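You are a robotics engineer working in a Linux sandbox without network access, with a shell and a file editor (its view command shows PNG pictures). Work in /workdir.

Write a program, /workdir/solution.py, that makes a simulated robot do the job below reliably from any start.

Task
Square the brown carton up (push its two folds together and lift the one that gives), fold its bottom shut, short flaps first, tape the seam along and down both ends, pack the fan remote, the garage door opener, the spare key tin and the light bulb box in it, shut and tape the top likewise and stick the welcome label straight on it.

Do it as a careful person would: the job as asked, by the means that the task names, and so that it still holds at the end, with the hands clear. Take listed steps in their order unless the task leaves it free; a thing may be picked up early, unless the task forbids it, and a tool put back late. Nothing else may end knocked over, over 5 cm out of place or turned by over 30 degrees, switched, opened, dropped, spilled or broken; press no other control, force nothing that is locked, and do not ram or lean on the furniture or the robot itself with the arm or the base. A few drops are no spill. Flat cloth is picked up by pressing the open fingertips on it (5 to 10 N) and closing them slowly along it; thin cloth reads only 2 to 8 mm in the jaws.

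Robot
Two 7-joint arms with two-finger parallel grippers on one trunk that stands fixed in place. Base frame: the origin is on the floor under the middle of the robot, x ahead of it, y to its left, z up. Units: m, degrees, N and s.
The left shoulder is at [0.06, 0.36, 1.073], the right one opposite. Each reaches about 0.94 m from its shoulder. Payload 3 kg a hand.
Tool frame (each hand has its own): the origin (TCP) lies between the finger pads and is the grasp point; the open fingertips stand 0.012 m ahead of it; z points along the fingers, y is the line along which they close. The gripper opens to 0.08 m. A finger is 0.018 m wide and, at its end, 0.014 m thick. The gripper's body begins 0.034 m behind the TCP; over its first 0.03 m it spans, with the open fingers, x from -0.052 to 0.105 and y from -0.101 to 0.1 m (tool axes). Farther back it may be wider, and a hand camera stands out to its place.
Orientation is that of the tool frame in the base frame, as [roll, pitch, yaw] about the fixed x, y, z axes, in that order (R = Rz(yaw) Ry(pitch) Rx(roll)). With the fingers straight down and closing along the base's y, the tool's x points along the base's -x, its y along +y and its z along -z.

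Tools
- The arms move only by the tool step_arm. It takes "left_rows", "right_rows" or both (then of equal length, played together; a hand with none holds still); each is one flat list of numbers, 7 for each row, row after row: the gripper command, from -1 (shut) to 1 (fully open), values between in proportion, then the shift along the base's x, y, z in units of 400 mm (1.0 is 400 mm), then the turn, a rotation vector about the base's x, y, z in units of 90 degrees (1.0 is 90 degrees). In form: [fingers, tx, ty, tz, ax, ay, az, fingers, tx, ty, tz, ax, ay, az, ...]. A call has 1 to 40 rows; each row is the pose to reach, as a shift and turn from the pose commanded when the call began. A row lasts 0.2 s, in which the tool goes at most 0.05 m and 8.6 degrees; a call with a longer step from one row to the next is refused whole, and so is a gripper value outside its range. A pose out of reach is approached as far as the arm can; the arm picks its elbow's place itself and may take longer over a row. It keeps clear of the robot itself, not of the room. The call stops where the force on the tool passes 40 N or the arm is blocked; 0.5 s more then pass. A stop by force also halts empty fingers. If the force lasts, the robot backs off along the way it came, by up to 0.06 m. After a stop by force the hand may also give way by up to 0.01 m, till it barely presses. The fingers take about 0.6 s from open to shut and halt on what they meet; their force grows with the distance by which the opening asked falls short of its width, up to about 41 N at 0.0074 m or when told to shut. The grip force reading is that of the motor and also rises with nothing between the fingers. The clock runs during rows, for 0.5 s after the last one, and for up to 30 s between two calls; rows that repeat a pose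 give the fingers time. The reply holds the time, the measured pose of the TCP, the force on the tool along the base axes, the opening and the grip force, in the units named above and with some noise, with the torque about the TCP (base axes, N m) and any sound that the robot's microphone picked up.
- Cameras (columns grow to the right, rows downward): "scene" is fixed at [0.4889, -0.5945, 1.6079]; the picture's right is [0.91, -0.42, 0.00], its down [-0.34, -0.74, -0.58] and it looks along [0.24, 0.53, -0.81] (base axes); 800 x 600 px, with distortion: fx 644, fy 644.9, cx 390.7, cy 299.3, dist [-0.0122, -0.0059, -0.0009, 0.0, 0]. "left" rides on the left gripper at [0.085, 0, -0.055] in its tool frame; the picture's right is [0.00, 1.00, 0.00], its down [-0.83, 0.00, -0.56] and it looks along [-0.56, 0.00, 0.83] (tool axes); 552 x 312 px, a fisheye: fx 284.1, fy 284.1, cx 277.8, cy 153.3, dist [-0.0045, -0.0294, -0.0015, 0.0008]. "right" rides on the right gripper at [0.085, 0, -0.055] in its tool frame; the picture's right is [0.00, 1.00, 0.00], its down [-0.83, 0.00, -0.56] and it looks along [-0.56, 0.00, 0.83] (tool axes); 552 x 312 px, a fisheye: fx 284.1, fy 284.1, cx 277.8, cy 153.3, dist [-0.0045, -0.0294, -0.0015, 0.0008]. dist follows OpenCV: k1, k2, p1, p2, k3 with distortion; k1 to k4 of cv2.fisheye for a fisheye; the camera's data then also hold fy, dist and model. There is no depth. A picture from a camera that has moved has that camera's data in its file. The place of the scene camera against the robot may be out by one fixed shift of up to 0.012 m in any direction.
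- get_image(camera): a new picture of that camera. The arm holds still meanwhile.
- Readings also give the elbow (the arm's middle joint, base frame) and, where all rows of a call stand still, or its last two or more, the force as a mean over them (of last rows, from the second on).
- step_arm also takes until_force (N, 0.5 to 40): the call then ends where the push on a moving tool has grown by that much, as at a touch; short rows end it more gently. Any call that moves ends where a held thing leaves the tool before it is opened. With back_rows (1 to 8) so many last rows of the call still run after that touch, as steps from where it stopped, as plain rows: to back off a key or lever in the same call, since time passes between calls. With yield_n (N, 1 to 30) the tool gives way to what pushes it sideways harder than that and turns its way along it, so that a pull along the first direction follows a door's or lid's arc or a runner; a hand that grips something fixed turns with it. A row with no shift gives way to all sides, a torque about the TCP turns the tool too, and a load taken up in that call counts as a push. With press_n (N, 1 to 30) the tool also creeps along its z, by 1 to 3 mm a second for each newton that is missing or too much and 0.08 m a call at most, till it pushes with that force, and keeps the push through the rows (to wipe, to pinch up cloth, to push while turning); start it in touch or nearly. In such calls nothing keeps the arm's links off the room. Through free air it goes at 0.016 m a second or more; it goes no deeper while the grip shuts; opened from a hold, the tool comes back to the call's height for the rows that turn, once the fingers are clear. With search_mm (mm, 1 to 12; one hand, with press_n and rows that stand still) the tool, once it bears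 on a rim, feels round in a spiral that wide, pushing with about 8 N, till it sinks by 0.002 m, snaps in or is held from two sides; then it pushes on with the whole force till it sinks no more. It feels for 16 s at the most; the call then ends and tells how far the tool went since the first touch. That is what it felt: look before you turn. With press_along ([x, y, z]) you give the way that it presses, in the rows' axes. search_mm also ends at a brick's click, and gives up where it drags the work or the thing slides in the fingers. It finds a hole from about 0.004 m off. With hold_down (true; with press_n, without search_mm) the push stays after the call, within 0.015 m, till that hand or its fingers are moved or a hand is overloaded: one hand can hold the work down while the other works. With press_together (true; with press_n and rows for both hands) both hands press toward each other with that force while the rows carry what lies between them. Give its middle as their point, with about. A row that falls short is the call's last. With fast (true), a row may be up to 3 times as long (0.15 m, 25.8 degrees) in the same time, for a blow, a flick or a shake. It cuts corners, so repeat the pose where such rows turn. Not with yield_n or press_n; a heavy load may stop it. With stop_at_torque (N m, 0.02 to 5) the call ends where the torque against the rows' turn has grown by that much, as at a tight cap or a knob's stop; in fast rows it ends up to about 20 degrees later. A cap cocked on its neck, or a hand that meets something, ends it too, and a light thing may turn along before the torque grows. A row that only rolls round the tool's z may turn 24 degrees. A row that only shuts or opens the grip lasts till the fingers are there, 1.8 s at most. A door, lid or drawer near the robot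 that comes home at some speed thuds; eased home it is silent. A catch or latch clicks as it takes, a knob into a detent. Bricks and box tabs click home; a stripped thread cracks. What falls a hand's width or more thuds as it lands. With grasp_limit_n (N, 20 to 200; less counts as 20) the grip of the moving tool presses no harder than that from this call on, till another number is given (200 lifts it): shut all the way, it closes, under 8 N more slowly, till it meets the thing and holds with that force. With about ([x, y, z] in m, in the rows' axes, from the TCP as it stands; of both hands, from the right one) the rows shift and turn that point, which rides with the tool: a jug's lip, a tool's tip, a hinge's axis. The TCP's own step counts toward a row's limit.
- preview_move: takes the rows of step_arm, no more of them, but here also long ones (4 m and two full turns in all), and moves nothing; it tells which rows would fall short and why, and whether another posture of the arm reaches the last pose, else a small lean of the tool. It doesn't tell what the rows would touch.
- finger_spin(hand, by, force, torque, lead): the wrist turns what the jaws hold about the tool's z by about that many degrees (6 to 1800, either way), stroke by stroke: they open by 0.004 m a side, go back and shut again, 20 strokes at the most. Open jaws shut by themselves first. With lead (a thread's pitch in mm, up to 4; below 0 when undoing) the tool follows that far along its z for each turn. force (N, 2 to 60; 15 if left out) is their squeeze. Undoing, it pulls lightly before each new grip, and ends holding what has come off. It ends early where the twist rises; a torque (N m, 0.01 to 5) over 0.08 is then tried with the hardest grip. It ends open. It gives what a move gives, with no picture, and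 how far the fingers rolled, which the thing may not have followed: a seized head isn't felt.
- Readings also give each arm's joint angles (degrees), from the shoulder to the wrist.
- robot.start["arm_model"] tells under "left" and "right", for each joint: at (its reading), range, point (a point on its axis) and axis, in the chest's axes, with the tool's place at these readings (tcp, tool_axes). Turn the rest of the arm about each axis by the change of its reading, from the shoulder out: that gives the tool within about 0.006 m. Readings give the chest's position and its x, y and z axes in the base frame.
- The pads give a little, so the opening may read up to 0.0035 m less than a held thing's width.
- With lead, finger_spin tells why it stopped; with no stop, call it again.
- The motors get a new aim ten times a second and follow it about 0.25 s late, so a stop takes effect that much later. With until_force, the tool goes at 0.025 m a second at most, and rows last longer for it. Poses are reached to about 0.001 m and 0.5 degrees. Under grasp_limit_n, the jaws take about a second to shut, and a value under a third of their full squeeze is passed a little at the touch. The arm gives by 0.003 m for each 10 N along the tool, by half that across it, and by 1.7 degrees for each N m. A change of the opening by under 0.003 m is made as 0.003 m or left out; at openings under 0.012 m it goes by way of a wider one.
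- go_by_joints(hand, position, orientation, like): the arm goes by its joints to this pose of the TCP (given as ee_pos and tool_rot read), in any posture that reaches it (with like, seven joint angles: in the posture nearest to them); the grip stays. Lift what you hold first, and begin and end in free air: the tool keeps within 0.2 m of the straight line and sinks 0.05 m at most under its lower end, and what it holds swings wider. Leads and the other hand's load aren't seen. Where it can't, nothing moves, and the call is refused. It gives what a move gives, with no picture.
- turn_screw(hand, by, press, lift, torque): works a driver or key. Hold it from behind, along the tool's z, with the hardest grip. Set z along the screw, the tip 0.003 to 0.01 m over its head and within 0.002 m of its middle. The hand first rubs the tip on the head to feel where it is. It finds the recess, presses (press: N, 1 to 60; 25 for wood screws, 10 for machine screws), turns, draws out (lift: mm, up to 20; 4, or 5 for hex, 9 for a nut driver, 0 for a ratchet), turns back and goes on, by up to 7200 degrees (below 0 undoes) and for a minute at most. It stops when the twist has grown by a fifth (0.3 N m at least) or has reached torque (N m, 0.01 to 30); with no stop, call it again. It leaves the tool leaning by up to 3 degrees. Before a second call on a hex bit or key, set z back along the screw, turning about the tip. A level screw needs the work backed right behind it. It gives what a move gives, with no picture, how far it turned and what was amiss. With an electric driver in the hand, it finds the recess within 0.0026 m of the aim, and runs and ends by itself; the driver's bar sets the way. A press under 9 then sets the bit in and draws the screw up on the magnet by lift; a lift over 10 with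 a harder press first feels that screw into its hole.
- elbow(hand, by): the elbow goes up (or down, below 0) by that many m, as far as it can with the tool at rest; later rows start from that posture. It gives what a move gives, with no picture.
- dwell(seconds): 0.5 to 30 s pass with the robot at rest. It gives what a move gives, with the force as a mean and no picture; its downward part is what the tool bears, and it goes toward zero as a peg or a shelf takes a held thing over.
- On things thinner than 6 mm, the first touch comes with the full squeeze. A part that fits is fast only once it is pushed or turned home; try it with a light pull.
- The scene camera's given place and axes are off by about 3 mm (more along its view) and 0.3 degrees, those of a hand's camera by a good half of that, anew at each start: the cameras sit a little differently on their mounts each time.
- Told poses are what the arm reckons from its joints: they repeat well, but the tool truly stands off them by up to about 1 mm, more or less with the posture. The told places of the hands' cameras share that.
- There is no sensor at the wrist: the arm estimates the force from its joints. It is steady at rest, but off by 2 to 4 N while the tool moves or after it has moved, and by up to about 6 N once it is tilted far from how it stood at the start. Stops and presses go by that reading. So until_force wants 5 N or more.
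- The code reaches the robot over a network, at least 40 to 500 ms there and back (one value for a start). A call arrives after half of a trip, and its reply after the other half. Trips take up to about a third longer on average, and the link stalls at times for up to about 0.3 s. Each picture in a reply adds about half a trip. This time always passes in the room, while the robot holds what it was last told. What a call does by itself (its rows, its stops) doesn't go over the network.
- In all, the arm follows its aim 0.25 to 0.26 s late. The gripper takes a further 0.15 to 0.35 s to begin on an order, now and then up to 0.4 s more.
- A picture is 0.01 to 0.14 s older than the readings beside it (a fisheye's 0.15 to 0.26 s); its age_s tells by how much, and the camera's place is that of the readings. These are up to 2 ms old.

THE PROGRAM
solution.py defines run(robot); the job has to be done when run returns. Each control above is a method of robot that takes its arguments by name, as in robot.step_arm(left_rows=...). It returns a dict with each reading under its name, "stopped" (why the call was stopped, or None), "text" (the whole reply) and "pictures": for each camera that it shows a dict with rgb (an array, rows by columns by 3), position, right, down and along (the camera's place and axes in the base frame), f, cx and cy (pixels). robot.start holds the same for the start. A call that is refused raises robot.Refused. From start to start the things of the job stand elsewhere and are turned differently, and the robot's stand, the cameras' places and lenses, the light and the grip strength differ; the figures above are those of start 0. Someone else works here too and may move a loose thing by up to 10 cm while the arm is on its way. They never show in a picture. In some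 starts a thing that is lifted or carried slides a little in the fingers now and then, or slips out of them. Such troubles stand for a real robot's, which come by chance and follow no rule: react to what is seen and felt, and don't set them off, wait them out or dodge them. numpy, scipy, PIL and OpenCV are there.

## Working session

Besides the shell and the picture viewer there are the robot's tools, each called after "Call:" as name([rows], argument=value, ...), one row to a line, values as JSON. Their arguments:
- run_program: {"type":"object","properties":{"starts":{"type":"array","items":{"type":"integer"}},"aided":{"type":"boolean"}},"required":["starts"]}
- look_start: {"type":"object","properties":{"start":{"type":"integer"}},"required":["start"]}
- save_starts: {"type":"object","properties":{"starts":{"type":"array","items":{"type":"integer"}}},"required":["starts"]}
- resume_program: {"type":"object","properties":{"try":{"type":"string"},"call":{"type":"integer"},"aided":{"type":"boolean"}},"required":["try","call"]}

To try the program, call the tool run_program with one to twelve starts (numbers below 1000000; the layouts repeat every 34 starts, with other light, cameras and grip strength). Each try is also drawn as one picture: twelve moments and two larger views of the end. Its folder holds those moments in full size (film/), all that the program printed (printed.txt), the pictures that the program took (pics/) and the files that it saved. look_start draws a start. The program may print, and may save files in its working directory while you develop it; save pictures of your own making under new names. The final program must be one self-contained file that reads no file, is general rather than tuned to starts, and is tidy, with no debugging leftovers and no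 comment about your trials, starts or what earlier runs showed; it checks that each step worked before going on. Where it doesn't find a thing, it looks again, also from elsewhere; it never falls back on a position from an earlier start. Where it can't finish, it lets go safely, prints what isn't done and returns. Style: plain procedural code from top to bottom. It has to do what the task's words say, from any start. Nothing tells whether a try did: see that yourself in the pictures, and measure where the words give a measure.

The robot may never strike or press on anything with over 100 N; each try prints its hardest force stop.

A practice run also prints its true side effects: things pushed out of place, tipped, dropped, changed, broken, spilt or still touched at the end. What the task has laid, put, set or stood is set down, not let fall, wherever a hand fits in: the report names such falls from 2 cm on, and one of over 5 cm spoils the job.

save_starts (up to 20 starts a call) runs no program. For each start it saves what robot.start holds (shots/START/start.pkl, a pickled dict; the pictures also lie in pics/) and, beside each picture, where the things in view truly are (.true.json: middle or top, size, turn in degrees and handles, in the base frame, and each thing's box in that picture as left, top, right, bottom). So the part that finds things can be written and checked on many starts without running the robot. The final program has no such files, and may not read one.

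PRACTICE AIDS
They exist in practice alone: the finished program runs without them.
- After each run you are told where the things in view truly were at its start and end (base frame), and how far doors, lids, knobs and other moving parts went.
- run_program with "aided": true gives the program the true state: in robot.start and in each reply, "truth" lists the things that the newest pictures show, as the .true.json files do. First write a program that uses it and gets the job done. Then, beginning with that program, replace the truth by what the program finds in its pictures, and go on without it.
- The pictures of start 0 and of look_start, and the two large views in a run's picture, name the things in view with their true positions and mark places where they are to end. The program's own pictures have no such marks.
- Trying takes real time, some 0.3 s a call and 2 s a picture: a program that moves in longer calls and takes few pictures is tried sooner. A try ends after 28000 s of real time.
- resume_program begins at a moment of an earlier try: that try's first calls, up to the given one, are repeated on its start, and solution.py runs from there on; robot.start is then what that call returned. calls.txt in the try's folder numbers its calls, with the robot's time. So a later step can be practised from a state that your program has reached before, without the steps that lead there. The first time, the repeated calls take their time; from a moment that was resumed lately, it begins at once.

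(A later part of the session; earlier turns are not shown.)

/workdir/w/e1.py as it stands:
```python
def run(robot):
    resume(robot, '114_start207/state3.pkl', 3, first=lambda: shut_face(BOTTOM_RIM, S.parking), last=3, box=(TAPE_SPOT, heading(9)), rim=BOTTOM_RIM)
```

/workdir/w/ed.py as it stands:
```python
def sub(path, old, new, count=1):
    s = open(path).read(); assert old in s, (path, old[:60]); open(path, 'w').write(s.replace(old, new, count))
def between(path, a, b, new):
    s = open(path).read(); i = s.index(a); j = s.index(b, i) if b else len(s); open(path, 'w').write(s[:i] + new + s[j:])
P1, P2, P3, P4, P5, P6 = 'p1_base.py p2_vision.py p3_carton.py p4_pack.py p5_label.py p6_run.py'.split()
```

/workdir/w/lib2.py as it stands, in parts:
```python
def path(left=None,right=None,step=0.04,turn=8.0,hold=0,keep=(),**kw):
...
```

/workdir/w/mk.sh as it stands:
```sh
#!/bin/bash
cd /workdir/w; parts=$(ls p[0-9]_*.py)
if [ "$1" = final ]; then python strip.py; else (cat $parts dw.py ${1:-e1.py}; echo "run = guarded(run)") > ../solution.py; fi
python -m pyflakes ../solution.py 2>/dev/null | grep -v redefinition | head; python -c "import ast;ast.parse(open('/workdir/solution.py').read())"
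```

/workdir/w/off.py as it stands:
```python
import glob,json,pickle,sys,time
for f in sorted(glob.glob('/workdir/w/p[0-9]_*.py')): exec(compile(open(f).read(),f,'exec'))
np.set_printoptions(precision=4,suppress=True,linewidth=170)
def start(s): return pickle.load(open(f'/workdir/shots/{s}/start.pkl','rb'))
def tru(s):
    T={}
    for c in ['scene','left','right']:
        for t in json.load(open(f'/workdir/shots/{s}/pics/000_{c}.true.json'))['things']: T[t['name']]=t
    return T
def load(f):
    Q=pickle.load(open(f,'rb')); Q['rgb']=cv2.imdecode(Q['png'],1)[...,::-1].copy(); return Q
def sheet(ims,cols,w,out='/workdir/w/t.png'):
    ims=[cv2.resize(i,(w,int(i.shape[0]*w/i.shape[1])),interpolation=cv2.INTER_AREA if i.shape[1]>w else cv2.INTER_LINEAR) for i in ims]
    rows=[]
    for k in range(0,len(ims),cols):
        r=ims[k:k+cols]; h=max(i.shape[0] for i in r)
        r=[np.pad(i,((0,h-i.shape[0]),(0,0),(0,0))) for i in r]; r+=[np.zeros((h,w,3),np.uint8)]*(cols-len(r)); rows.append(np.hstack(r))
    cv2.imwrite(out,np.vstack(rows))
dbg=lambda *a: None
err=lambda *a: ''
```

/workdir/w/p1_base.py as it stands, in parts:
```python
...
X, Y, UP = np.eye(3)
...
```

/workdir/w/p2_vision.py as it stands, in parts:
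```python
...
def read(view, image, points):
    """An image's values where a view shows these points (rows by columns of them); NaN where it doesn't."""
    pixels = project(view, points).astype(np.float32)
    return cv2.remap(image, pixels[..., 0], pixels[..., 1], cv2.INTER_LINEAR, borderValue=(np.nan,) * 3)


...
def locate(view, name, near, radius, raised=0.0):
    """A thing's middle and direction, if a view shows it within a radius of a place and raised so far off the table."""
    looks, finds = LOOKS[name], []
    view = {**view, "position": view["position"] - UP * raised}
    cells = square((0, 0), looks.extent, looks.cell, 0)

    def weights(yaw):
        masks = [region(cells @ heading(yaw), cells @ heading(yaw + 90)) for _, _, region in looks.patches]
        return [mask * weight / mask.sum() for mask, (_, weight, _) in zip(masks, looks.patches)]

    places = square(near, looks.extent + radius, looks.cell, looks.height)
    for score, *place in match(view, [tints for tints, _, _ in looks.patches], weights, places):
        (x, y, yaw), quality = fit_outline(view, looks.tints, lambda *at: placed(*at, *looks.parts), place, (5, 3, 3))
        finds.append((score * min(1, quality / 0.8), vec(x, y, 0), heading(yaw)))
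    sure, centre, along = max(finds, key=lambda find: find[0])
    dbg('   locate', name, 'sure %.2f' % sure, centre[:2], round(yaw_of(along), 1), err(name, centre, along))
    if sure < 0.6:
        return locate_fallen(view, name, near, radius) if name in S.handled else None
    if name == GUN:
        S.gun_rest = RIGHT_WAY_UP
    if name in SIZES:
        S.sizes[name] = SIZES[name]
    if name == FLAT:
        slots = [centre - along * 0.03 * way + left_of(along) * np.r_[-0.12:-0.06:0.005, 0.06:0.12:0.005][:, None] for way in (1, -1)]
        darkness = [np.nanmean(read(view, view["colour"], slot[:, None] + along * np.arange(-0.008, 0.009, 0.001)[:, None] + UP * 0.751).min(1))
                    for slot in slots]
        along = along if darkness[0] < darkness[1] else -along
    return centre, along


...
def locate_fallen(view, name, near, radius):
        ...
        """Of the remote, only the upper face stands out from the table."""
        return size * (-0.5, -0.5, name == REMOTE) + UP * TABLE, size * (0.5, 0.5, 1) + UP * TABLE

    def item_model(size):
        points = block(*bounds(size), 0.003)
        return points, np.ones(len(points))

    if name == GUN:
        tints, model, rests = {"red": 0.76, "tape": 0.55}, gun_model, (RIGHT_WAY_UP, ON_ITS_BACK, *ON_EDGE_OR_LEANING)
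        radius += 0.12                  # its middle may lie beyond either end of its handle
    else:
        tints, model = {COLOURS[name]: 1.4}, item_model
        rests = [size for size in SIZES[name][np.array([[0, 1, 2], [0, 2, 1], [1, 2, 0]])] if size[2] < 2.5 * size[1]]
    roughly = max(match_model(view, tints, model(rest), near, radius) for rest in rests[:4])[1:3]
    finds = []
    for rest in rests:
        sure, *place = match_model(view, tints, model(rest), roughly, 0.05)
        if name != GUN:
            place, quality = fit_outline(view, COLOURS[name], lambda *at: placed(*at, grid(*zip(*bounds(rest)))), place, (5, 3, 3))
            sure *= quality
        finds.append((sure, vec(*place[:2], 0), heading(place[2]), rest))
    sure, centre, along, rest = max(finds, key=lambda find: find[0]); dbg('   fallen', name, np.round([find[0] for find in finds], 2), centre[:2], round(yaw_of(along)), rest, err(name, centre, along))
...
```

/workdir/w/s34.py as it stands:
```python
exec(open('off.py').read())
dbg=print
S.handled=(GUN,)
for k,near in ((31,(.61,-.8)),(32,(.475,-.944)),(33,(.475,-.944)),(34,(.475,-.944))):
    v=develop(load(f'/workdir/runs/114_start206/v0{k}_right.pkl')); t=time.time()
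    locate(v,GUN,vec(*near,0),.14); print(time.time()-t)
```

```bash
cd /workdir/w; sed -i 's/{"red": 0.76, "tape": 0.55}/{"red": 0.7, "tape": 0.58}/; s/for rest in rests\[:4\])/for rest in rests)/; s/np.nanmean(read(view, view\["colour"\], slot\[:, None\] + along \* np.arange(-0.008, 0.009, 0.001)\[:, None\] + UP \* 0.751).min(1))/np.ma.masked_invalid(read(view, view["colour"], slot[:, None] + scan).min(1)).mean()/' p2_vision.py
python - <<'E'
import sys; sys.path.insert(0,'.')
from ed import *
sub(P2,'''        darkness = [np.ma.masked_invalid(read(view, view["colour"], slot[:, None] + scan).min(1)).mean()
                    for slot in slots]
''','''        scan = along * np.arange(-0.008, 0.009, 0.001)[:, None] + UP * 0.751
        darkness = [np.ma.masked_invalid(read(view, view["colour"], slot[:, None] + scan).min(1)).mean() for slot in slots]
''')
E
python s34.py | grep fallen; echo > e1.py; ./mk.sh
```

```text
   fallen tape gun [0.3  0.82 0.24 0.44 0.24 0.52 0.47] [ 0.65  -0.932] 18 (180, 4) 
   fallen tape gun [0.25 0.52 0.33 0.43 0.29 0.49 0.38] [ 0.651 -0.932] 18 (180, 4) 
   fallen tape gun [0.21 0.65 0.34 0.36 0.15 0.4  0.33] [ 0.651 -0.932] 18 (180, 4) 
   fallen tape gun [0.33 0.87 0.31 0.46 0.27 0.51 0.54] [ 0.647 -0.932] 18 (180, 4) 
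```

Call:
run_program(starts=[210,211,212,213,214,215,216,217,218,219], aided=true)

```text
start 210: the program ran to its end; ended at 1412 s after 508 calls; force stops 0; side effects: none; picture: runs/117_start210/film.png
truly, at the start (base frame, m): brown carton middle [0.59, -0.216, 0.742], turned -84.0 degrees; fan remote middle [0.555, -0.053, 0.75], turned -10.0 degrees; brown carton inside top [0.546, -0.22, 0.823], turned -84.0 degrees; garage door opener middle [0.497, 0.113, 0.75], turned -137.0 degrees; spare key tin middle [0.69, -0.038, 0.752], turned -167.0 degrees; light bulb box middle [0.624, 0.054, 0.759], turned 173.0 degrees; welcome label middle [0.726, 0.107, 0.815], turned -94.0 degrees; brown carton back bottom flap middle [0.516, -0.384, 0.751], turned to 0.0 degrees (shut 90.0, open 0.0); brown carton back wall middle [0.607, -0.375, 0.751], turned to 178.0 degrees (shut 90.0, open 0.0); brown carton front bottom flap middle [0.5, -0.225, 0.742], turned to 0.0 degrees (shut 90.0, open 0.0); brown carton right bottom flap middle [0.523, -0.414, 0.745], turned to -0.0 degrees (shut 90.0, open 0.0); brown carton left bottom flap middle [0.5, -0.195, 0.748], turned to 0.0 degrees (shut 90.0, open 0.0); brown carton right wall middle [0.61, -0.405, 0.745], turned to 2.0 degrees (shut 90.0, open 0.0); brown carton left wall middle [0.587, -0.186, 0.748], turned to 2.0 degrees (shut 90.0, open 0.0); label feeder middle [0.752, 0.105, 0.777], turned -94.0 degrees; brown carton back top flap middle [0.698, -0.365, 0.751], turned to 0.0 degrees (shut 90.0, open 0.0)
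truly, at the end (base frame, m): brown carton middle [0.604, -0.159, 0.792], turned 9.0 degrees; welcome label middle [0.61, -0.202, 0.845], turned -81.0 degrees; red tape gun middle [0.66, -0.55, 0.769], turned 18.0 degrees; brown carton back top flap middle [0.622, -0.281, 0.843], turned to 90.3 degrees (shut 90.0, open 0.0); brown carton back wall middle [0.628, -0.321, 0.792], turned to 89.8 degrees (shut 90.0, open 0.0); brown carton left top flap middle [0.546, -0.251, 0.839], turned to 90.6 degrees (shut 90.0, open 0.0); brown carton right top flap middle [0.687, -0.229, 0.839], turned to 90.6 degrees (shut 90.0, open 0.0); brown carton left wall middle [0.506, -0.257, 0.792], turned to 90.2 degrees (shut 90.0, open 0.0); globe bulb middle [0.53, 0.388, 0.772], turned -90.0 degrees; brown carton front top flap middle [0.61, -0.2, 0.843], turned to 90.3 degrees (shut 90.0, open 0.0); finial nut middle [0.53, 0.432, 0.774], turned -90.0 degrees; center post middle [0.53, 0.475, 0.791], turned -90.0 degrees; brown carton right wall middle [0.727, -0.223, 0.792], turned to 90.2 degrees (shut 90.0, open 0.0); small parts holder middle [0.53, 0.475, 0.75], turned -90.0 degrees; trim ring middle [0.53, 0.518, 0.764], turned -90.0 degrees
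truly, parts that move: brown carton back bottom flap turns from 90 (shut) to 0 (open) degrees: 0 at the start, 0 to 90.6 on the way, 90 at the end; brown carton back wall turns from 90 (shut) to 0 (open) degrees: 178 at the start, 45.5 to 178 on the way, 89.8 at the end; brown carton front bottom flap turns from 90 (shut) to 0 (open) degrees: 0 at the start, -0.3 to 90.6 on the way, 90 at the end; brown carton right bottom flap turns from 90 (shut) to 0 (open) degrees: -0 at the start, -0 to 150.7 on the way, 89.8 at the end; brown carton left bottom flap turns from 90 (shut) to 0 (open) degrees: 0 at the start, 0 to 150.8 on the way, 89.8 at the end; brown carton right wall turns from 90 (shut) to 0 (open) degrees: 2 at the start, 2 to 134.6 on the way, 90.2 at the end; brown carton left wall turns from 90 (shut) to 0 (open) degrees: 2 at the start, 2 to 134.6 on the way, 90.2 at the end; brown carton back top flap turns from 90 (shut) to 0 (open) degrees: 0 at the start, -2.9 to 90.4 on the way, 90.3 at the end
0.61, -0.202, 0.845], 'size': [0.076, 0.114, 0.0], 'yaw': -81.0, 'tilt': 0, 'foot_top_z': [0.844, 0.846]}
===== 10 putting the tape gun back t1402 call 505
  pic 100 right
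   locate tape gun sure 0.96 [ 0.6614 -0.5485] 17.9 err [1.4 1.5] -0.1 z0.769 tilt 0
The carton is packed, taped and labelled.

start 211: the program ran to its end; ended at 1190 s after 497 calls; force stops 0; side effects: none; picture: runs/117_start211/film.png
truly, at the start (base frame, m): brown carton middle [0.623, -0.146, 0.742], turned -88.0 degrees; fan remote middle [0.596, 0.063, 0.75], turned 22.0 degrees; brown carton inside top [0.579, -0.147, 0.823], turned -88.0 degrees; garage door opener middle [0.548, 0.169, 0.75], turned -150.0 degrees; spare key tin middle [0.73, 0.066, 0.752], turned -86.0 degrees; light bulb box middle [0.654, 0.185, 0.759], turned 45.0 degrees; welcome label middle [0.809, 0.13, 0.815], turned -90.0 degrees; brown carton front bottom flap middle [0.532, -0.149, 0.742], turned to 0.0 degrees (shut 90.0, open 0.0); brown carton left bottom flap middle [0.535, -0.119, 0.748], turned to 0.0 degrees (shut 90.0, open 0.0); brown carton back wall middle [0.628, -0.306, 0.751], turned to 178.0 degrees (shut 90.0, open 0.0); brown carton left wall middle [0.622, -0.116, 0.748], turned to 2.0 degrees (shut 90.0, open 0.0); brown carton back bottom flap middle [0.537, -0.309, 0.751], turned to 0.0 degrees (shut 90.0, open 0.0); brown carton right bottom flap middle [0.541, -0.339, 0.745], turned to -0.0 degrees (shut 90.0, open 0.0); brown carton right wall middle [0.629, -0.336, 0.745], turned to 2.0 degrees (shut 90.0, open 0.0); brown carton front top flap middle [0.715, -0.144, 0.742], turned to 0.0 degrees (shut 90.0, open 0.0); brown carton left top flap middle [0.71, -0.114, 0.748], turned to 0.0 degrees (shut 90.0, open 0.0)
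truly, at the end (base frame, m): brown carton middle [0.603, -0.159, 0.792], turned 9.0 degrees; welcome label middle [0.606, -0.201, 0.845], turned -81.0 degrees; red tape gun middle [0.667, -0.491, 0.769], turned 7.0 degrees; brown carton back top flap middle [0.618, -0.281, 0.843], turned to 90.3 degrees (shut 90.0, open 0.0); brown carton back wall middle [0.624, -0.321, 0.792], turned to 88.7 degrees (shut 90.0, open 0.0); brown carton left top flap middle [0.544, -0.252, 0.839], turned to 90.8 degrees (shut 90.0, open 0.0); brown carton right top flap middle [0.684, -0.228, 0.839], turned to 90.8 degrees (shut 90.0, open 0.0); brown carton front top flap middle [0.609, -0.199, 0.843], turned to 90.2 degrees (shut 90.0, open 0.0); brown carton left wall middle [0.503, -0.258, 0.792], turned to 91.3 degrees (shut 90.0, open 0.0); brown carton right wall middle [0.724, -0.223, 0.792], turned to 91.3 degrees (shut 90.0, open 0.0); globe bulb middle [0.58, 0.488, 0.772], turned -90.0 degrees; finial nut middle [0.58, 0.532, 0.774], turned -90.0 degrees
truly, parts that move: brown carton front bottom flap turns from 90 (shut) to 0 (open) degrees: 0 at the start, -0.1 to 90.4 on the way, 90 at the end; brown carton left bottom flap turns from 90 (shut) to 0 (open) degrees: 0 at the start, 0 to 151.2 on the way, 89.8 at the end; brown carton back wall turns from 90 (shut) to 0 (open) degrees: 178 at the start, 45 to 178 on the way, 88.7 at the end; brown carton left wall turns from 90 (shut) to 0 (open) degrees: 2 at the start, 2 to 135 on the way, 91.3 at the end; brown carton back bottom flap turns from 90 (shut) to 0 (open) degrees: 0 at the start, -0.1 to 90.3 on the way, 90 at the end; brown carton right bottom flap turns from 90 (shut) to 0 (open) degrees: -0 at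 the start, -0 to 151.2 on the way, 89.8 at the end; brown carton right wall turns from 90 (shut) to 0 (open) degrees: 2 at the start, 2 to 135 on the way, 91.3 at the end; brown carton front top flap turns from 90 (shut) to 0 (open) degrees: 0 at the start, -3.1 to 90.4 on the way, 90.2 at the end
0.606, -0.201, 0.845], 'size': [0.076, 0.114, 0.0], 'yaw': -81.0, 'tilt': 0, 'foot_top_z': [0.844, 0.845]}
===== 10 putting the tape gun back t1182 call 494
  pic 96 right
   locate tape gun sure 0.96 [ 0.6675 -0.4929] 7.2 err [ 0.5 -1.9] 0.2 z0.769 tilt 0
The carton is packed, taped and labelled.

start 212: the program ran to its end; ended at 1037 s after 415 calls; force stops 0; side effects: ho carton back top is still touched; ho carton front top is still touched; picture: runs/117_start212/film.png
truly, at the start (base frame, m): brown carton middle [0.619, -0.122, 0.742], turned -75.0 degrees; fan remote middle [0.628, 0.153, 0.75], turned -2.0 degrees; brown carton inside top [0.576, -0.134, 0.823], turned -75.0 degrees; garage door opener middle [0.51, 0.198, 0.75], turned 69.0 degrees; spare key tin middle [0.556, 0.056, 0.752], turned -43.0 degrees; light bulb box middle [0.713, 0.216, 0.759], turned -176.0 degrees; welcome label middle [0.759, 0.098, 0.815], turned -85.0 degrees; brown carton left bottom flap middle [0.527, -0.116, 0.748], turned to 0.0 degrees (shut 90.0, open 0.0); brown carton front bottom flap middle [0.531, -0.146, 0.742], turned to 0.0 degrees (shut 90.0, open 0.0); brown carton back bottom flap middle [0.573, -0.301, 0.751], turned to 0.0 degrees (shut 90.0, open 0.0); brown carton left wall middle [0.611, -0.093, 0.748], turned to 2.0 degrees (shut 90.0, open 0.0); brown carton right bottom flap middle [0.585, -0.329, 0.745], turned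 to -0.0 degrees (shut 90.0, open 0.0); brown carton back wall middle [0.661, -0.277, 0.751], turned to 178.0 degrees (shut 90.0, open 0.0); brown carton left top flap middle [0.696, -0.07, 0.748], turned to 0.0 degrees (shut 90.0, open 0.0); brown carton front top flap middle [0.707, -0.098, 0.742], turned to 0.0 degrees (shut 90.0, open 0.0); brown carton back top flap middle [0.749, -0.253, 0.751], turned to 0.0 degrees (shut 90.0, open 0.0)
truly, at the end (base frame, m): brown carton middle [0.49, -0.662, 1.226], turned -32.0 degrees; fan remote middle [0.628, 0.153, 0.75], turned -2.0 degrees; brown carton inside top [0.461, -0.71, 1.152], turned -32.0 degrees; garage door opener middle [0.51, 0.198, 0.75], turned 69.0 degrees; spare key tin middle [0.436, -0.741, 1.142], turned -122.0 degrees; light bulb box middle [0.713, 0.216, 0.759], turned -176.0 degrees; welcome label middle [0.759, 0.098, 0.815], turned -85.0 degrees; brown carton front bottom flap middle [0.482, -0.676, 1.163], turned to 90.1 degrees (shut 90.0, open 0.0); brown carton back bottom flap middle [0.439, -0.738, 1.129], turned to 89.9 degrees (shut 90.0, open 0.0); brown carton right bottom flap middle [0.521, -0.745, 1.15], turned to 89.8 degrees (shut 90.0, open 0.0); brown carton left bottom flap middle [0.399, -0.672, 1.149], turned to 89.8 degrees (shut 90.0, open 0.0); brown carton back wall middle [0.409, -0.787, 1.158], turned to 88.7 degrees (shut 90.0, open 0.0); brown carton right wall middle [0.544, -0.783, 1.193], turned to 91.3 degrees (shut 90.0, open 0.0); brown carton left wall middle [0.354, -0.666, 1.192], turned to 91.3 degrees (shut 90.0, open 0.0); brown carton front top flap middle [0.47, -0.694, 1.31], turned to -1.4 degrees (shut 90.0, open 0.0); brown carton left top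 flap middle [0.335, -0.697, 1.271], turned to 0.2 degrees (shut 90.0, open 0.0)
truly, parts that move: brown carton left bottom flap turns from 90 (shut) to 0 (open) degrees: 0 at the start, 0 to 151.6 on the way, 89.8 at the end; brown carton front bottom flap turns from 90 (shut) to 0 (open) degrees: 0 at the start, -0.1 to 90.4 on the way, 90.1 at the end; brown carton back bottom flap turns from 90 (shut) to 0 (open) degrees: 0 at the start, 0 to 90.4 on the way, 89.9 at the end; brown carton left wall turns from 90 (shut) to 0 (open) degrees: 2 at the start, 2 to 135 on the way, 91.3 at the end; brown carton right bottom flap turns from 90 (shut) to 0 (open) degrees: -0 at the start, -0 to 150.6 on the way, 89.8 at the end; brown carton back wall turns from 90 (shut) to 0 (open) degrees: 178 at the start, 45 to 178 on the way, 88.7 at the end; brown carton left top flap turns from 90 (shut) to 0 (open) degrees: 0 at the start, 0 to 0.3 on the way, 0.2 at the end; brown carton front top flap turns from 90 (shut) to 0 (open) degrees: 0 at the start, -3.4 to 15.7 on the way, -1.4 at the end
4, 65, -3] [-29, -4, -18, 105, 16, 84, -107]
Stopped: the carton isn't to be seen as it should be. Not done: packing the spare key tin, packing the garage door opener, packing the fan remote, packing the light bulb box, shutting and taping the top, sticking the label on, putting the tape gun back.

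start 213: the program ran to its end; ended at 1581 s after 643 calls; force stops 1, the hardest at 40 N; side effects: none; picture: runs/117_start213/film.png
truly, at the start (base frame, m): fan remote middle [0.514, -0.064, 0.75], turned 180.0 degrees; brown carton inside top [0.637, -0.21, 0.823], turned -126.0 degrees; garage door opener middle [0.521, 0.061, 0.75], turned -102.0 degrees; spare key tin middle [0.664, -0.022, 0.752], turned -152.0 degrees; light bulb box middle [0.624, 0.107, 0.759], turned 64.0 degrees; welcome label middle [0.788, 0.017, 0.815], turned -120.0 degrees; brown carton back wall middle [0.58, -0.366, 0.751], turned to 178.0 degrees (shut 90.0, open 0.0); brown carton right wall middle [0.562, -0.39, 0.745], turned to 2.0 degrees (shut 90.0, open 0.0); brown carton back bottom flap middle [0.506, -0.312, 0.751], turned to 0.0 degrees (shut 90.0, open 0.0); brown carton back top flap middle [0.654, -0.419, 0.751], turned to 0.0 degrees (shut 90.0, open 0.0); brown carton right bottom flap middle [0.491, -0.339, 0.745], turned to -0.0 degrees (shut 90.0, open 0.0); brown carton right top flap middle [0.633, -0.441, 0.745], turned to -0.0 degrees (shut 90.0, open 0.0); brown carton left wall middle [0.691, -0.211, 0.748], turned to 2.0 degrees (shut 90.0, open 0.0); brown carton front bottom flap middle [0.599, -0.182, 0.742], turned to 0.0 degrees (shut 90.0, open 0.0); brown carton front top flap middle [0.747, -0.289, 0.742], turned to 0.0 degrees (shut 90.0, open 0.0); brown carton left bottom flap middle [0.62, -0.16, 0.748], turned to 0.0 degrees (shut 90.0, open 0.0)
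truly, at the end (base frame, m): brown carton middle [0.601, -0.154, 0.792], turned 8.0 degrees; welcome label middle [0.609, -0.194, 0.845], turned -81.0 degrees; globe bulb middle [0.53, 0.388, 0.772], turned -90.0 degrees; red tape gun middle [0.663, -0.593, 0.769], turned 19.0 degrees; finial nut middle [0.53, 0.432, 0.774], turned -90.0 degrees; center post middle [0.53, 0.475, 0.791], turned -90.0 degrees; small parts holder middle [0.53, 0.475, 0.75], turned -90.0 degrees; brown carton back top flap middle [0.62, -0.275, 0.843], turned to 90.3 degrees (shut 90.0, open 0.0); trim ring middle [0.53, 0.518, 0.764], turned -90.0 degrees; brown carton back wall middle [0.626, -0.315, 0.792], turned to 90.6 degrees (shut 90.0, open 0.0)
truly, parts that move: brown carton back wall turns from 90 (shut) to 0 (open) degrees: 178 at the start, 45.1 to 178 on the way, 90.6 at the end; brown carton right wall turns from 90 (shut) to 0 (open) degrees: 2 at the start, 2 to 134.9 on the way, 89.4 at the end; brown carton back bottom flap turns from 90 (shut) to 0 (open) degrees: 0 at the start, -0.2 to 90.5 on the way, 90 at the end; brown carton back top flap turns from 90 (shut) to 0 (open) degrees: 0 at the start, -3.5 to 90.5 on the way, 90.3 at the end; brown carton right bottom flap turns from 90 (shut) to 0 (open) degrees: -0 at the start, -0 to 151 on the way, 89.8 at the end; brown carton right top flap turns from 90 (shut) to 0 (open) degrees: -0 at the start, -0 to 150.8 on the way, 90.6 at the end; brown carton left wall turns from 90 (shut) to 0 (open) degrees: 2 at the start, 2 to 134.9 on the way, 89.4 at the end; brown carton front bottom flap turns from 90 (shut) to 0 (open) degrees: 0 at the start, -0.2 to 90.5 on the way, 90 at the end
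609, -0.194, 0.845], 'size': [0.076, 0.114, 0.0], 'yaw': -81.0, 'tilt': 0, 'foot_top_z': [0.844, 0.845]}
===== 10 putting the tape gun back t1568 call 638
  pic 125 right
   locate tape gun sure 0.98 [ 0.6624 -0.5931] 19.6 err [-0.6 -0.1] 0.6 z0.769 tilt 0
The carton is packed, taped and labelled.

start 214: the program ran to its end; ended at 1508 s after 587 calls; force stops 0; side effects: none; picture: runs/117_start214/film.png
truly, at the start (base frame, m): brown carton middle [0.749, -0.214, 0.742], turned -90.0 degrees; fan remote middle [0.611, 0.053, 0.75], turned -176.0 degrees; brown carton inside top [0.704, -0.214, 0.823], turned -90.0 degrees; garage door opener middle [0.721, 0.132, 0.75], turned 4.0 degrees; spare key tin middle [0.73, -0.043, 0.752], turned 5.0 degrees; light bulb box middle [0.619, -0.012, 0.759], turned -3.0 degrees; welcome label middle [0.854, 0.008, 0.815], turned -97.0 degrees; brown carton back bottom flap middle [0.657, -0.374, 0.751], turned to 0.0 degrees (shut 90.0, open 0.0); globe bulb middle [0.63, 0.388, 0.772], turned -90.0 degrees; brown carton front bottom flap middle [0.658, -0.214, 0.742], turned to 0.0 degrees (shut 90.0, open 0.0); brown carton right bottom flap middle [0.661, -0.404, 0.745], turned to -0.0 degrees (shut 90.0, open 0.0); brown carton left bottom flap middle [0.662, -0.184, 0.748], turned to 0.0 degrees (shut 90.0, open 0.0); finial nut middle [0.63, 0.432, 0.774], turned -90.0 degrees; brown carton back wall middle [0.749, -0.374, 0.751], turned to 178.0 degrees (shut 90.0, open 0.0); brown carton right wall middle [0.749, -0.404, 0.745], turned to 2.0 degrees (shut 90.0, open 0.0); brown carton left wall middle [0.749, -0.184, 0.748], turned to 2.0 degrees (shut 90.0, open 0.0)
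truly, at the end (base frame, m): brown carton middle [0.602, -0.156, 0.792], turned 9.0 degrees; welcome label middle [0.609, -0.193, 0.845], turned -82.0 degrees; red tape gun middle [0.718, -0.573, 0.769], turned 5.0 degrees; brown carton back wall middle [0.627, -0.317, 0.792], turned to 90.3 degrees (shut 90.0, open 0.0); brown carton back top flap middle [0.621, -0.277, 0.843], turned to 90.3 degrees (shut 90.0, open 0.0); brown carton right top flap middle [0.685, -0.226, 0.839], turned to 90.7 degrees (shut 90.0, open 0.0); brown carton left top flap middle [0.545, -0.247, 0.838], turned to 91.2 degrees (shut 90.0, open 0.0); brown carton back bottom flap middle [0.621, -0.277, 0.742], turned to 90.1 degrees (shut 90.0, open 0.0); brown carton front top flap middle [0.608, -0.196, 0.843], turned to 90.3 degrees (shut 90.0, open 0.0); brown carton right wall middle [0.726, -0.22, 0.792], turned to 89.7 degrees (shut 90.0, open 0.0); brown carton left wall middle [0.504, -0.253, 0.792], turned to 89.7 degrees (shut 90.0, open 0.0); globe bulb middle [0.63, 0.388, 0.772], turned -90.0 degrees; finial nut middle [0.63, 0.432, 0.774], turned -90.0 degrees
truly, parts that move: brown carton back bottom flap turns from 90 (shut) to 0 (open) degrees: 0 at the start, 0 to 90.5 on the way, 90.1 at the end; brown carton front bottom flap turns from 90 (shut) to 0 (open) degrees: 0 at the start, 0 to 90.5 on the way, 90 at the end; brown carton right bottom flap turns from 90 (shut) to 0 (open) degrees: -0 at the start, -0 to 148.3 on the way, 89.8 at the end; brown carton left bottom flap turns from 90 (shut) to 0 (open) degrees: 0 at the start, 0 to 151.8 on the way, 89.8 at the end; brown carton back wall turns from 90 (shut) to 0 (open) degrees: 178 at the start, 45.5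 to 178 on the way, 90.3 at the end; brown carton right wall turns from 90 (shut) to 0 (open) degrees: 2 at the start, 2 to 134.5 on the way, 89.7 at the end; brown carton left wall turns from 90 (shut) to 0 (open) degrees: 2 at the start, 2 to 134.5 on the way, 89.7 at the end; brown carton left top flap turns from 90 (shut) to 0 (open) degrees: 0 at the start, -0.1 to 151.9 on the way, 91.2 at the end
.609, -0.193, 0.845], 'size': [0.076, 0.114, 0.0], 'yaw': -82.0, 'tilt': 0, 'foot_top_z': [0.844, 0.845]}
===== 10 putting the tape gun back t1499 call 584
  pic 113 right
   locate tape gun sure 0.95 [ 0.7156 -0.5724] 6.1 err [-2.4  0.6] 1.1 z0.769 tilt 0
The carton is packed, taped and labelled.

start 215: the program ran to its end; ended at 1171 s after 509 calls; force stops 0; side effects: none; picture: runs/117_start215/film.png
truly, at the start (base frame, m): brown carton middle [0.7, -0.153, 0.742], turned -95.0 degrees; fan remote middle [0.606, 0.086, 0.75], turned 87.0 degrees; brown carton inside top [0.656, -0.149, 0.823], turned -95.0 degrees; garage door opener middle [0.57, 0.24, 0.75], turned 5.0 degrees; spare key tin middle [0.729, 0.047, 0.752], turned 1.0 degrees; light bulb box middle [0.763, 0.153, 0.759], turned 1.0 degrees; welcome label middle [0.881, 0.12, 0.815], turned -82.0 degrees; brown carton back bottom flap middle [0.595, -0.304, 0.751], turned to 0.0 degrees (shut 90.0, open 0.0); brown carton front bottom flap middle [0.609, -0.145, 0.742], turned to 0.0 degrees (shut 90.0, open 0.0); brown carton left bottom flap middle [0.616, -0.115, 0.748], turned to 0.0 degrees (shut 90.0, open 0.0); brown carton right bottom flap middle [0.596, -0.335, 0.745], turned to -0.0 degrees (shut 90.0, open 0.0); brown carton back wall middle [0.686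, -0.312, 0.751], turned to 178.0 degrees (shut 90.0, open 0.0); brown carton left wall middle [0.703, -0.123, 0.748], turned to 2.0 degrees (shut 90.0, open 0.0); brown carton right wall middle [0.683, -0.343, 0.745], turned to 2.0 degrees (shut 90.0, open 0.0); globe bulb middle [0.63, 0.488, 0.772], turned -90.0 degrees; brown carton left top flap middle [0.79, -0.131, 0.748], turned to 0.0 degrees (shut 90.0, open 0.0)
truly, at the end (base frame, m): brown carton middle [0.602, -0.16, 0.792], turned 10.0 degrees; welcome label middle [0.607, -0.203, 0.846], turned -80.0 degrees; red tape gun middle [0.794, -0.502, 0.769], turned 11.0 degrees; brown carton back top flap middle [0.619, -0.282, 0.843], turned to 90.2 degrees (shut 90.0, open 0.0); brown carton back wall middle [0.626, -0.322, 0.792], turned to 88.3 degrees (shut 90.0, open 0.0); brown carton right top flap middle [0.684, -0.227, 0.839], turned to 90.8 degrees (shut 90.0, open 0.0); brown carton left top flap middle [0.544, -0.255, 0.839], turned to 90.5 degrees (shut 90.0, open 0.0); brown carton right wall middle [0.724, -0.221, 0.792], turned to 91.7 degrees (shut 90.0, open 0.0); brown carton front top flap middle [0.61, -0.2, 0.843], turned to 90.2 degrees (shut 90.0, open 0.0); brown carton left wall middle [0.504, -0.261, 0.792], turned to 91.7 degrees (shut 90.0, open 0.0); globe bulb middle [0.63, 0.488, 0.772], turned -90.0 degrees
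truly, parts that move: brown carton back bottom flap turns from 90 (shut) to 0 (open) degrees: 0 at the start, 0 to 90.3 on the way, 90 at the end; brown carton front bottom flap turns from 90 (shut) to 0 (open) degrees: 0 at the start, 0 to 90.3 on the way, 90 at the end; brown carton left bottom flap turns from 90 (shut) to 0 (open) degrees: 0 at the start, 0 to 150.8 on the way, 89.8 at the end; brown carton right bottom flap turns from 90 (shut) to 0 (open) degrees: -0 at the start, -0 to 148.3 on the way, 89.8 at the end; brown carton back wall turns from 90 (shut) to 0 (open) degrees: 178 at the start, 45 to 178 on the way, 88.3 at the end; brown carton left wall turns from 90 (shut) to 0 (open) degrees: 2 at the start, 2 to 135 on the way, 91.7 at the end; brown carton right wall turns from 90 (shut) to 0 (open) degrees: 2 at the start, 2 to 135 on the way, 91.7 at the end; brown carton left top flap turns from 90 (shut) to 0 (open) degrees: 0 at the start, 0 to 151.2 on the way, 90.5 at the end
07, -0.203, 0.846], 'size': [0.076, 0.114, 0.0], 'yaw': -80.0, 'tilt': 0, 'foot_top_z': [0.844, 0.847]}
===== 10 putting the tape gun back t1164 call 506
  pic 101 right
   locate tape gun sure 0.71 [ 0.7948 -0.502 ] 10.5 err [ 0.8 -0. ] -0.5 z0.769 tilt 0
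The carton is packed, taped and labelled.

start 216: the program ran to its end; ended at 1380 s after 534 calls; force stops 0; side effects: none; picture: runs/117_start216/film.png
truly, at the start (base frame, m): brown carton middle [0.526, -0.239, 0.742], turned -78.0 degrees; fan remote middle [0.507, -0.011, 0.75], turned -136.0 degrees; brown carton inside top [0.482, -0.249, 0.823], turned -78.0 degrees; garage door opener middle [0.487, 0.128, 0.75], turned -103.0 degrees; spare key tin middle [0.648, -0.039, 0.752], turned -28.0 degrees; light bulb box middle [0.613, 0.088, 0.759], turned -74.0 degrees; welcome label middle [0.8, 0.039, 0.815], turned -67.0 degrees; label feeder middle [0.824, 0.049, 0.777], turned -67.0 degrees; brown carton left bottom flap middle [0.434, -0.228, 0.748], turned to 0.0 degrees (shut 90.0, open 0.0); brown carton front bottom flap middle [0.436, -0.258, 0.742], turned to 0.0 degrees (shut 90.0, open 0.0); brown carton left wall middle [0.519, -0.21, 0.748], turned to 2.0 degrees (shut 90.0, open 0.0); brown carton back bottom flap middle [0.469, -0.415, 0.751], turned to 0.0 degrees (shut 90.0, open 0.0); brown carton back wall middle [0.559, -0.396, 0.751], turned to 178.0 degrees (shut 90.0, open 0.0); brown carton left top flap middle [0.605, -0.192, 0.748], turned to 0.0 degrees (shut 90.0, open 0.0); brown carton front top flap middle [0.615, -0.221, 0.742], turned to 0.0 degrees (shut 90.0, open 0.0); brown carton back top flap middle [0.648, -0.377, 0.751], turned to 0.0 degrees (shut 90.0, open 0.0)
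truly, at the end (base frame, m): brown carton middle [0.604, -0.158, 0.792], turned 9.0 degrees; welcome label middle [0.611, -0.2, 0.846], turned -81.0 degrees; red tape gun middle [0.71, -0.56, 0.769], turned 16.0 degrees; brown carton back wall middle [0.628, -0.32, 0.792], turned to 89.5 degrees (shut 90.0, open 0.0); brown carton back top flap middle [0.621, -0.279, 0.843], turned to 90.2 degrees (shut 90.0, open 0.0); brown carton left top flap middle [0.546, -0.25, 0.839], turned to 90.6 degrees (shut 90.0, open 0.0); brown carton right top flap middle [0.686, -0.227, 0.839], turned to 90.8 degrees (shut 90.0, open 0.0); brown carton front top flap middle [0.611, -0.198, 0.843], turned to 90.3 degrees (shut 90.0, open 0.0); brown carton left wall middle [0.505, -0.256, 0.792], turned to 90.5 degrees (shut 90.0, open 0.0); brown carton right wall middle [0.727, -0.222, 0.792], turned to 90.5 degrees (shut 90.0, open 0.0)
truly, parts that move: brown carton left bottom flap turns from 90 (shut) to 0 (open) degrees: 0 at the start, 0 to 151.1 on the way, 89.7 at the end; brown carton front bottom flap turns from 90 (shut) to 0 (open) degrees: 0 at the start, -0.3 to 90.4 on the way, 90 at the end; brown carton left wall turns from 90 (shut) to 0 (open) degrees: 2 at the start, 2 to 135 on the way, 90.5 at the end; brown carton back bottom flap turns from 90 (shut) to 0 (open) degrees: 0 at the start, 0 to 90.4 on the way, 90 at the end; brown carton back wall turns from 90 (shut) to 0 (open) degrees: 178 at the start, 45 to 178 on the way, 89.5 at the end; brown carton left top flap turns from 90 (shut) to 0 (open) degrees: 0 at the start, 0 to 151 on the way, 90.6 at the end; brown carton front top flap turns from 90 (shut) to 0 (open) degrees: 0 at the start, -2.9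 to 90.4 on the way, 90.3 at the end; brown carton back top flap turns from 90 (shut) to 0 (open) degrees: 0 at the start, -2.9 to 90.4 on the way, 90.2 at the end
.611, -0.2, 0.846], 'size': [0.076, 0.114, 0.0], 'yaw': -81.0, 'tilt': 0, 'foot_top_z': [0.844, 0.847]}
===== 10 putting the tape gun back t1372 call 531
  pic 103 right
   locate tape gun sure 0.91 [ 0.7094 -0.5578] 15.9 err [-0.6  2.2] -0.1 z0.769 tilt 0
The carton is packed, taped and labelled.

start 217: the program ran to its end; ended at 1137 s after 487 calls; force stops 0; side effects: ho carton back top is still touched; ho carton front top is still touched; picture: runs/117_start217/film.png
truly, at the start (base frame, m): brown carton middle [0.665, -0.11, 0.742], turned -90.0 degrees; fan remote middle [0.566, 0.068, 0.75], turned -150.0 degrees; brown carton inside top [0.62, -0.11, 0.823], turned -90.0 degrees; garage door opener middle [0.513, 0.209, 0.75], turned -78.0 degrees; spare key tin middle [0.7, 0.07, 0.752], turned 2.0 degrees; light bulb box middle [0.695, 0.24, 0.759], turned 180.0 degrees; welcome label middle [0.805, 0.13, 0.815], turned -90.0 degrees; brown carton front bottom flap middle [0.574, -0.11, 0.742], turned to 0.0 degrees (shut 90.0, open 0.0); brown carton left bottom flap middle [0.578, -0.08, 0.748], turned to 0.0 degrees (shut 90.0, open 0.0); brown carton back bottom flap middle [0.574, -0.27, 0.751], turned to 0.0 degrees (shut 90.0, open 0.0); brown carton right bottom flap middle [0.578, -0.3, 0.745], turned to -0.0 degrees (shut 90.0, open 0.0); brown carton left wall middle [0.665, -0.08, 0.748], turned to 2.0 degrees (shut 90.0, open 0.0); globe bulb middle [0.58, 0.488, 0.772], turned -90.0 degrees; brown carton back wall middle [0.665, -0.27, 0.751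], turned to 178.0 degrees (shut 90.0, open 0.0); brown carton right wall middle [0.665, -0.3, 0.745], turned to 2.0 degrees (shut 90.0, open 0.0); finial nut middle [0.58, 0.532, 0.774], turned -90.0 degrees
truly, at the end (base frame, m): brown carton middle [0.488, -0.665, 1.23], turned -31.0 degrees; fan remote middle [0.566, 0.068, 0.75], turned -150.0 degrees; brown carton inside top [0.46, -0.711, 1.154], turned -31.0 degrees; garage door opener middle [0.513, 0.209, 0.75], turned -78.0 degrees; spare key tin middle [0.442, -0.746, 1.144], turned 58.0 degrees; light bulb box middle [0.695, 0.24, 0.759], turned 180.0 degrees; welcome label middle [0.805, 0.13, 0.815], turned -90.0 degrees; brown carton front bottom flap middle [0.48, -0.677, 1.167], turned to 90.1 degrees (shut 90.0, open 0.0); brown carton back bottom flap middle [0.438, -0.738, 1.131], turned to 89.9 degrees (shut 90.0, open 0.0); brown carton right bottom flap middle [0.52, -0.745, 1.152], turned to 89.8 degrees (shut 90.0, open 0.0); brown carton left bottom flap middle [0.397, -0.673, 1.152], turned to 89.8 degrees (shut 90.0, open 0.0); brown carton back wall middle [0.408, -0.788, 1.158], turned to 88.6 degrees (shut 90.0, open 0.0); brown carton right wall middle [0.543, -0.785, 1.194], turned to 91.4 degrees (shut 90.0, open 0.0); brown carton left wall middle [0.352, -0.668, 1.194], turned to 91.4 degrees (shut 90.0, open 0.0); brown carton left top flap middle [0.332, -0.701, 1.273], turned to 0.1 degrees (shut 90.0, open 0.0)
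truly, parts that move: brown carton front bottom flap turns from 90 (shut) to 0 (open) degrees: 0 at the start, -0.2 to 90.4 on the way, 90.1 at the end; brown carton left bottom flap turns from 90 (shut) to 0 (open) degrees: 0 at the start, 0 to 150.8 on the way, 89.8 at the end; brown carton back bottom flap turns from 90 (shut) to 0 (open) degrees: 0 at the start, 0 to 90.3 on the way, 89.9 at the end; brown carton right bottom flap turns from 90 (shut) to 0 (open) degrees: -0 at the start, -0 to 150.8 on the way, 89.8 at the end; brown carton left wall turns from 90 (shut) to 0 (open) degrees: 2 at the start, 2 to 135 on the way, 91.4 at the end; brown carton back wall turns from 90 (shut) to 0 (open) degrees: 178 at the start, 45 to 178 on the way, 88.6 at the end; brown carton right wall turns from 90 (shut) to 0 (open) degrees: 2 at the start, 2 to 135 on the way, 91.4 at the end; brown carton right top flap turns from 90 (shut) to 0 (open) degrees: -0 at the start, -1.2 to 1.5 on the way, 1.2 at the end
-4, 65, 0] [-33, -4, -14, 105, 16, 83, -108]
Stopped: the carton isn't to be seen as it should be. Not done: packing the spare key tin, packing the garage door opener, packing the fan remote, packing the light bulb box, shutting and taping the top, sticking the label on, putting the tape gun back.

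start 218: the program ran to its end; ended at 1175 s after 511 calls; force stops 0; side effects: none; picture: runs/117_start218/film.png
truly, at the start (base frame, m): brown carton middle [0.715, -0.16, 0.742], turned -90.0 degrees; fan remote middle [0.638, 0.032, 0.75], turned 11.0 degrees; brown carton inside top [0.67, -0.16, 0.823], turned -90.0 degrees; garage door opener middle [0.702, 0.145, 0.75], turned -73.0 degrees; spare key tin middle [0.759, 0.021, 0.752], turned -134.0 degrees; light bulb box middle [0.826, 0.192, 0.759], turned -33.0 degrees; welcome label middle [0.855, 0.08, 0.815], turned -90.0 degrees; brown carton back bottom flap middle [0.624, -0.32, 0.751], turned to 0.0 degrees (shut 90.0, open 0.0); brown carton front bottom flap middle [0.624, -0.16, 0.742], turned to 0.0 degrees (shut 90.0, open 0.0); brown carton left bottom flap middle [0.628, -0.13, 0.748], turned to 0.0 degrees (shut 90.0, open 0.0); brown carton right bottom flap middle [0.628, -0.35, 0.745], turned to -0.0 degrees (shut 90.0, open 0.0); brown carton back wall middle [0.715, -0.32, 0.751], turned to 178.0 degrees (shut 90.0, open 0.0); globe bulb middle [0.63, 0.438, 0.772], turned -90.0 degrees; brown carton left wall middle [0.715, -0.13, 0.748], turned to 2.0 degrees (shut 90.0, open 0.0); brown carton right wall middle [0.715, -0.35, 0.745], turned to 2.0 degrees (shut 90.0, open 0.0); finial nut middle [0.63, 0.482, 0.774], turned -90.0 degrees
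truly, at the end (base frame, m): brown carton middle [0.601, -0.159, 0.792], turned 9.0 degrees; welcome label middle [0.609, -0.2, 0.845], turned -80.0 degrees; red tape gun middle [0.741, -0.522, 0.769], turned 11.0 degrees; brown carton back top flap middle [0.618, -0.281, 0.843], turned to 90.3 degrees (shut 90.0, open 0.0); brown carton back wall middle [0.625, -0.321, 0.792], turned to 88.8 degrees (shut 90.0, open 0.0); brown carton right top flap middle [0.683, -0.228, 0.839], turned to 90.1 degrees (shut 90.0, open 0.0); brown carton left top flap middle [0.543, -0.253, 0.839], turned to 90.7 degrees (shut 90.0, open 0.0); brown carton right wall middle [0.723, -0.222, 0.792], turned to 91.2 degrees (shut 90.0, open 0.0); brown carton front top flap middle [0.608, -0.199, 0.843], turned to 90.2 degrees (shut 90.0, open 0.0); brown carton left wall middle [0.503, -0.259, 0.792], turned to 91.2 degrees (shut 90.0, open 0.0); globe bulb middle [0.63, 0.438, 0.772], turned -90.0 degrees; finial nut middle [0.63, 0.482, 0.774], turned -90.0 degrees
truly, parts that move: brown carton back bottom flap turns from 90 (shut) to 0 (open) degrees: 0 at the start, -0.1 to 90.3 on the way, 90 at the end; brown carton front bottom flap turns from 90 (shut) to 0 (open) degrees: 0 at the start, 0 to 90.3 on the way, 90 at the end; brown carton left bottom flap turns from 90 (shut) to 0 (open) degrees: 0 at the start, 0 to 151 on the way, 89.7 at the end; brown carton right bottom flap turns from 90 (shut) to 0 (open) degrees: -0 at the start, -0 to 149.8 on the way, 89.7 at the end; brown carton back wall turns from 90 (shut) to 0 (open) degrees: 178 at the start, 45.4 to 178 on the way, 88.8 at the end; brown carton left wall turns from 90 (shut) to 0 (open) degrees: 2 at the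 start, 2 to 134.6 on the way, 91.2 at the end; brown carton right wall turns from 90 (shut) to 0 (open) degrees: 2 at the start, 2 to 134.6 on the way, 91.2 at the end; brown carton right top flap turns from 90 (shut) to 0 (open) degrees: -0 at the start, -0.4 to 150.6 on the way, 90.1 at the end
[0.609, -0.2, 0.845], 'size': [0.076, 0.114, 0.0], 'yaw': -80.0, 'tilt': 0, 'foot_top_z': [0.844, 0.845]}
===== 10 putting the tape gun back t1168 call 508
  pic 98 right
   locate tape gun sure 0.97 [ 0.7447 -0.5229] 11.4 err [ 3.7 -0.9] 0.4 z0.769 tilt 0
The carton is packed, taped and labelled.

start 219: the program ran to its end; ended at 1210 s after 508 calls; force stops 0; side effects: none; picture: runs/117_start219/film.png
truly, at the start (base frame, m): brown carton middle [0.67, -0.111, 0.742], turned -98.0 degrees; fan remote middle [0.641, 0.09, 0.75], turned 8.0 degrees; brown carton inside top [0.626, -0.105, 0.823], turned -98.0 degrees; garage door opener middle [0.587, 0.218, 0.75], turned -13.0 degrees; spare key tin middle [0.885, -0.036, 0.752], turned -104.0 degrees; light bulb box middle [0.759, 0.187, 0.759], turned 2.0 degrees; welcome label middle [0.897, 0.139, 0.815], turned -95.0 degrees; brown carton back bottom flap middle [0.557, -0.257, 0.751], turned to 0.0 degrees (shut 90.0, open 0.0); brown carton right bottom flap middle [0.557, -0.287, 0.745], turned to -0.0 degrees (shut 90.0, open 0.0); brown carton back wall middle [0.647, -0.27, 0.751], turned to 178.0 degrees (shut 90.0, open 0.0); brown carton front bottom flap middle [0.58, -0.098, 0.742], turned to 0.0 degrees (shut 90.0, open 0.0); brown carton left bottom flap middle [0.588, -0.069, 0.748], turned to 0.0 degrees (shut 90.0, open 0.0); brown carton right wall middle [0.643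, -0.3, 0.745], turned to 2.0 degrees (shut 90.0, open 0.0); brown carton left wall middle [0.674, -0.082, 0.748], turned to 2.0 degrees (shut 90.0, open 0.0); globe bulb middle [0.63, 0.488, 0.772], turned -90.0 degrees; brown carton back top flap middle [0.738, -0.283, 0.751], turned to 0.0 degrees (shut 90.0, open 0.0)
truly, at the end (base frame, m): brown carton middle [0.602, -0.158, 0.792], turned 9.0 degrees; welcome label middle [0.611, -0.198, 0.846], turned -81.0 degrees; red tape gun middle [0.737, -0.51, 0.769], turned -7.0 degrees; brown carton back top flap middle [0.621, -0.28, 0.843], turned to 90.4 degrees (shut 90.0, open 0.0); brown carton back wall middle [0.627, -0.32, 0.792], turned to 89.8 degrees (shut 90.0, open 0.0); brown carton right top flap middle [0.685, -0.228, 0.838], turned to 91.4 degrees (shut 90.0, open 0.0); brown carton left top flap middle [0.544, -0.251, 0.838], turned to 91.6 degrees (shut 90.0, open 0.0); brown carton front top flap middle [0.609, -0.199, 0.843], turned to 90.3 degrees (shut 90.0, open 0.0); brown carton back bottom flap middle [0.621, -0.28, 0.742], turned to 90.1 degrees (shut 90.0, open 0.0); brown carton right wall middle [0.725, -0.222, 0.792], turned to 90.2 degrees (shut 90.0, open 0.0); brown carton left wall middle [0.504, -0.257, 0.792], turned to 90.2 degrees (shut 90.0, open 0.0)
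truly, parts that move: brown carton back bottom flap turns from 90 (shut) to 0 (open) degrees: 0 at the start, -0.1 to 90.7 on the way, 90.1 at the end; brown carton right bottom flap turns from 90 (shut) to 0 (open) degrees: -0 at the start, -0 to 150.6 on the way, 89.8 at the end; brown carton back wall turns from 90 (shut) to 0 (open) degrees: 178 at the start, 45 to 178 on the way, 89.8 at the end; brown carton front bottom flap turns from 90 (shut) to 0 (open) degrees: 0 at the start, 0 to 90.7 on the way, 90 at the end; brown carton left bottom flap turns from 90 (shut) to 0 (open) degrees: 0 at the start, 0 to 150.9 on the way, 89.8 at the end; brown carton right wall turns from 90 (shut) to 0 (open) degrees: 2 at the start, 2 to 135 on the way, 90.2 at the end; brown carton left wall turns from 90 (shut) to 0 (open) degrees: 2 at the start, 2 to 135 on the way, 90.2 at the end; brown carton back top flap turns from 90 (shut) to 0 (open) degrees: 0 at the start, -2.8 to 90.5 on the way, 90.4 at the end
0.611, -0.198, 0.846], 'size': [0.076, 0.114, 0.0], 'yaw': -81.0, 'tilt': 2, 'foot_top_z': [0.844, 0.847]}
===== 10 putting the tape gun back t1203 call 505
  pic 97 right
   locate tape gun sure 0.97 [ 0.7388 -0.5088] -7.2 err [1.8 1.2] -0.2 z0.769 tilt 0
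The carton is packed, taped and labelled.
```

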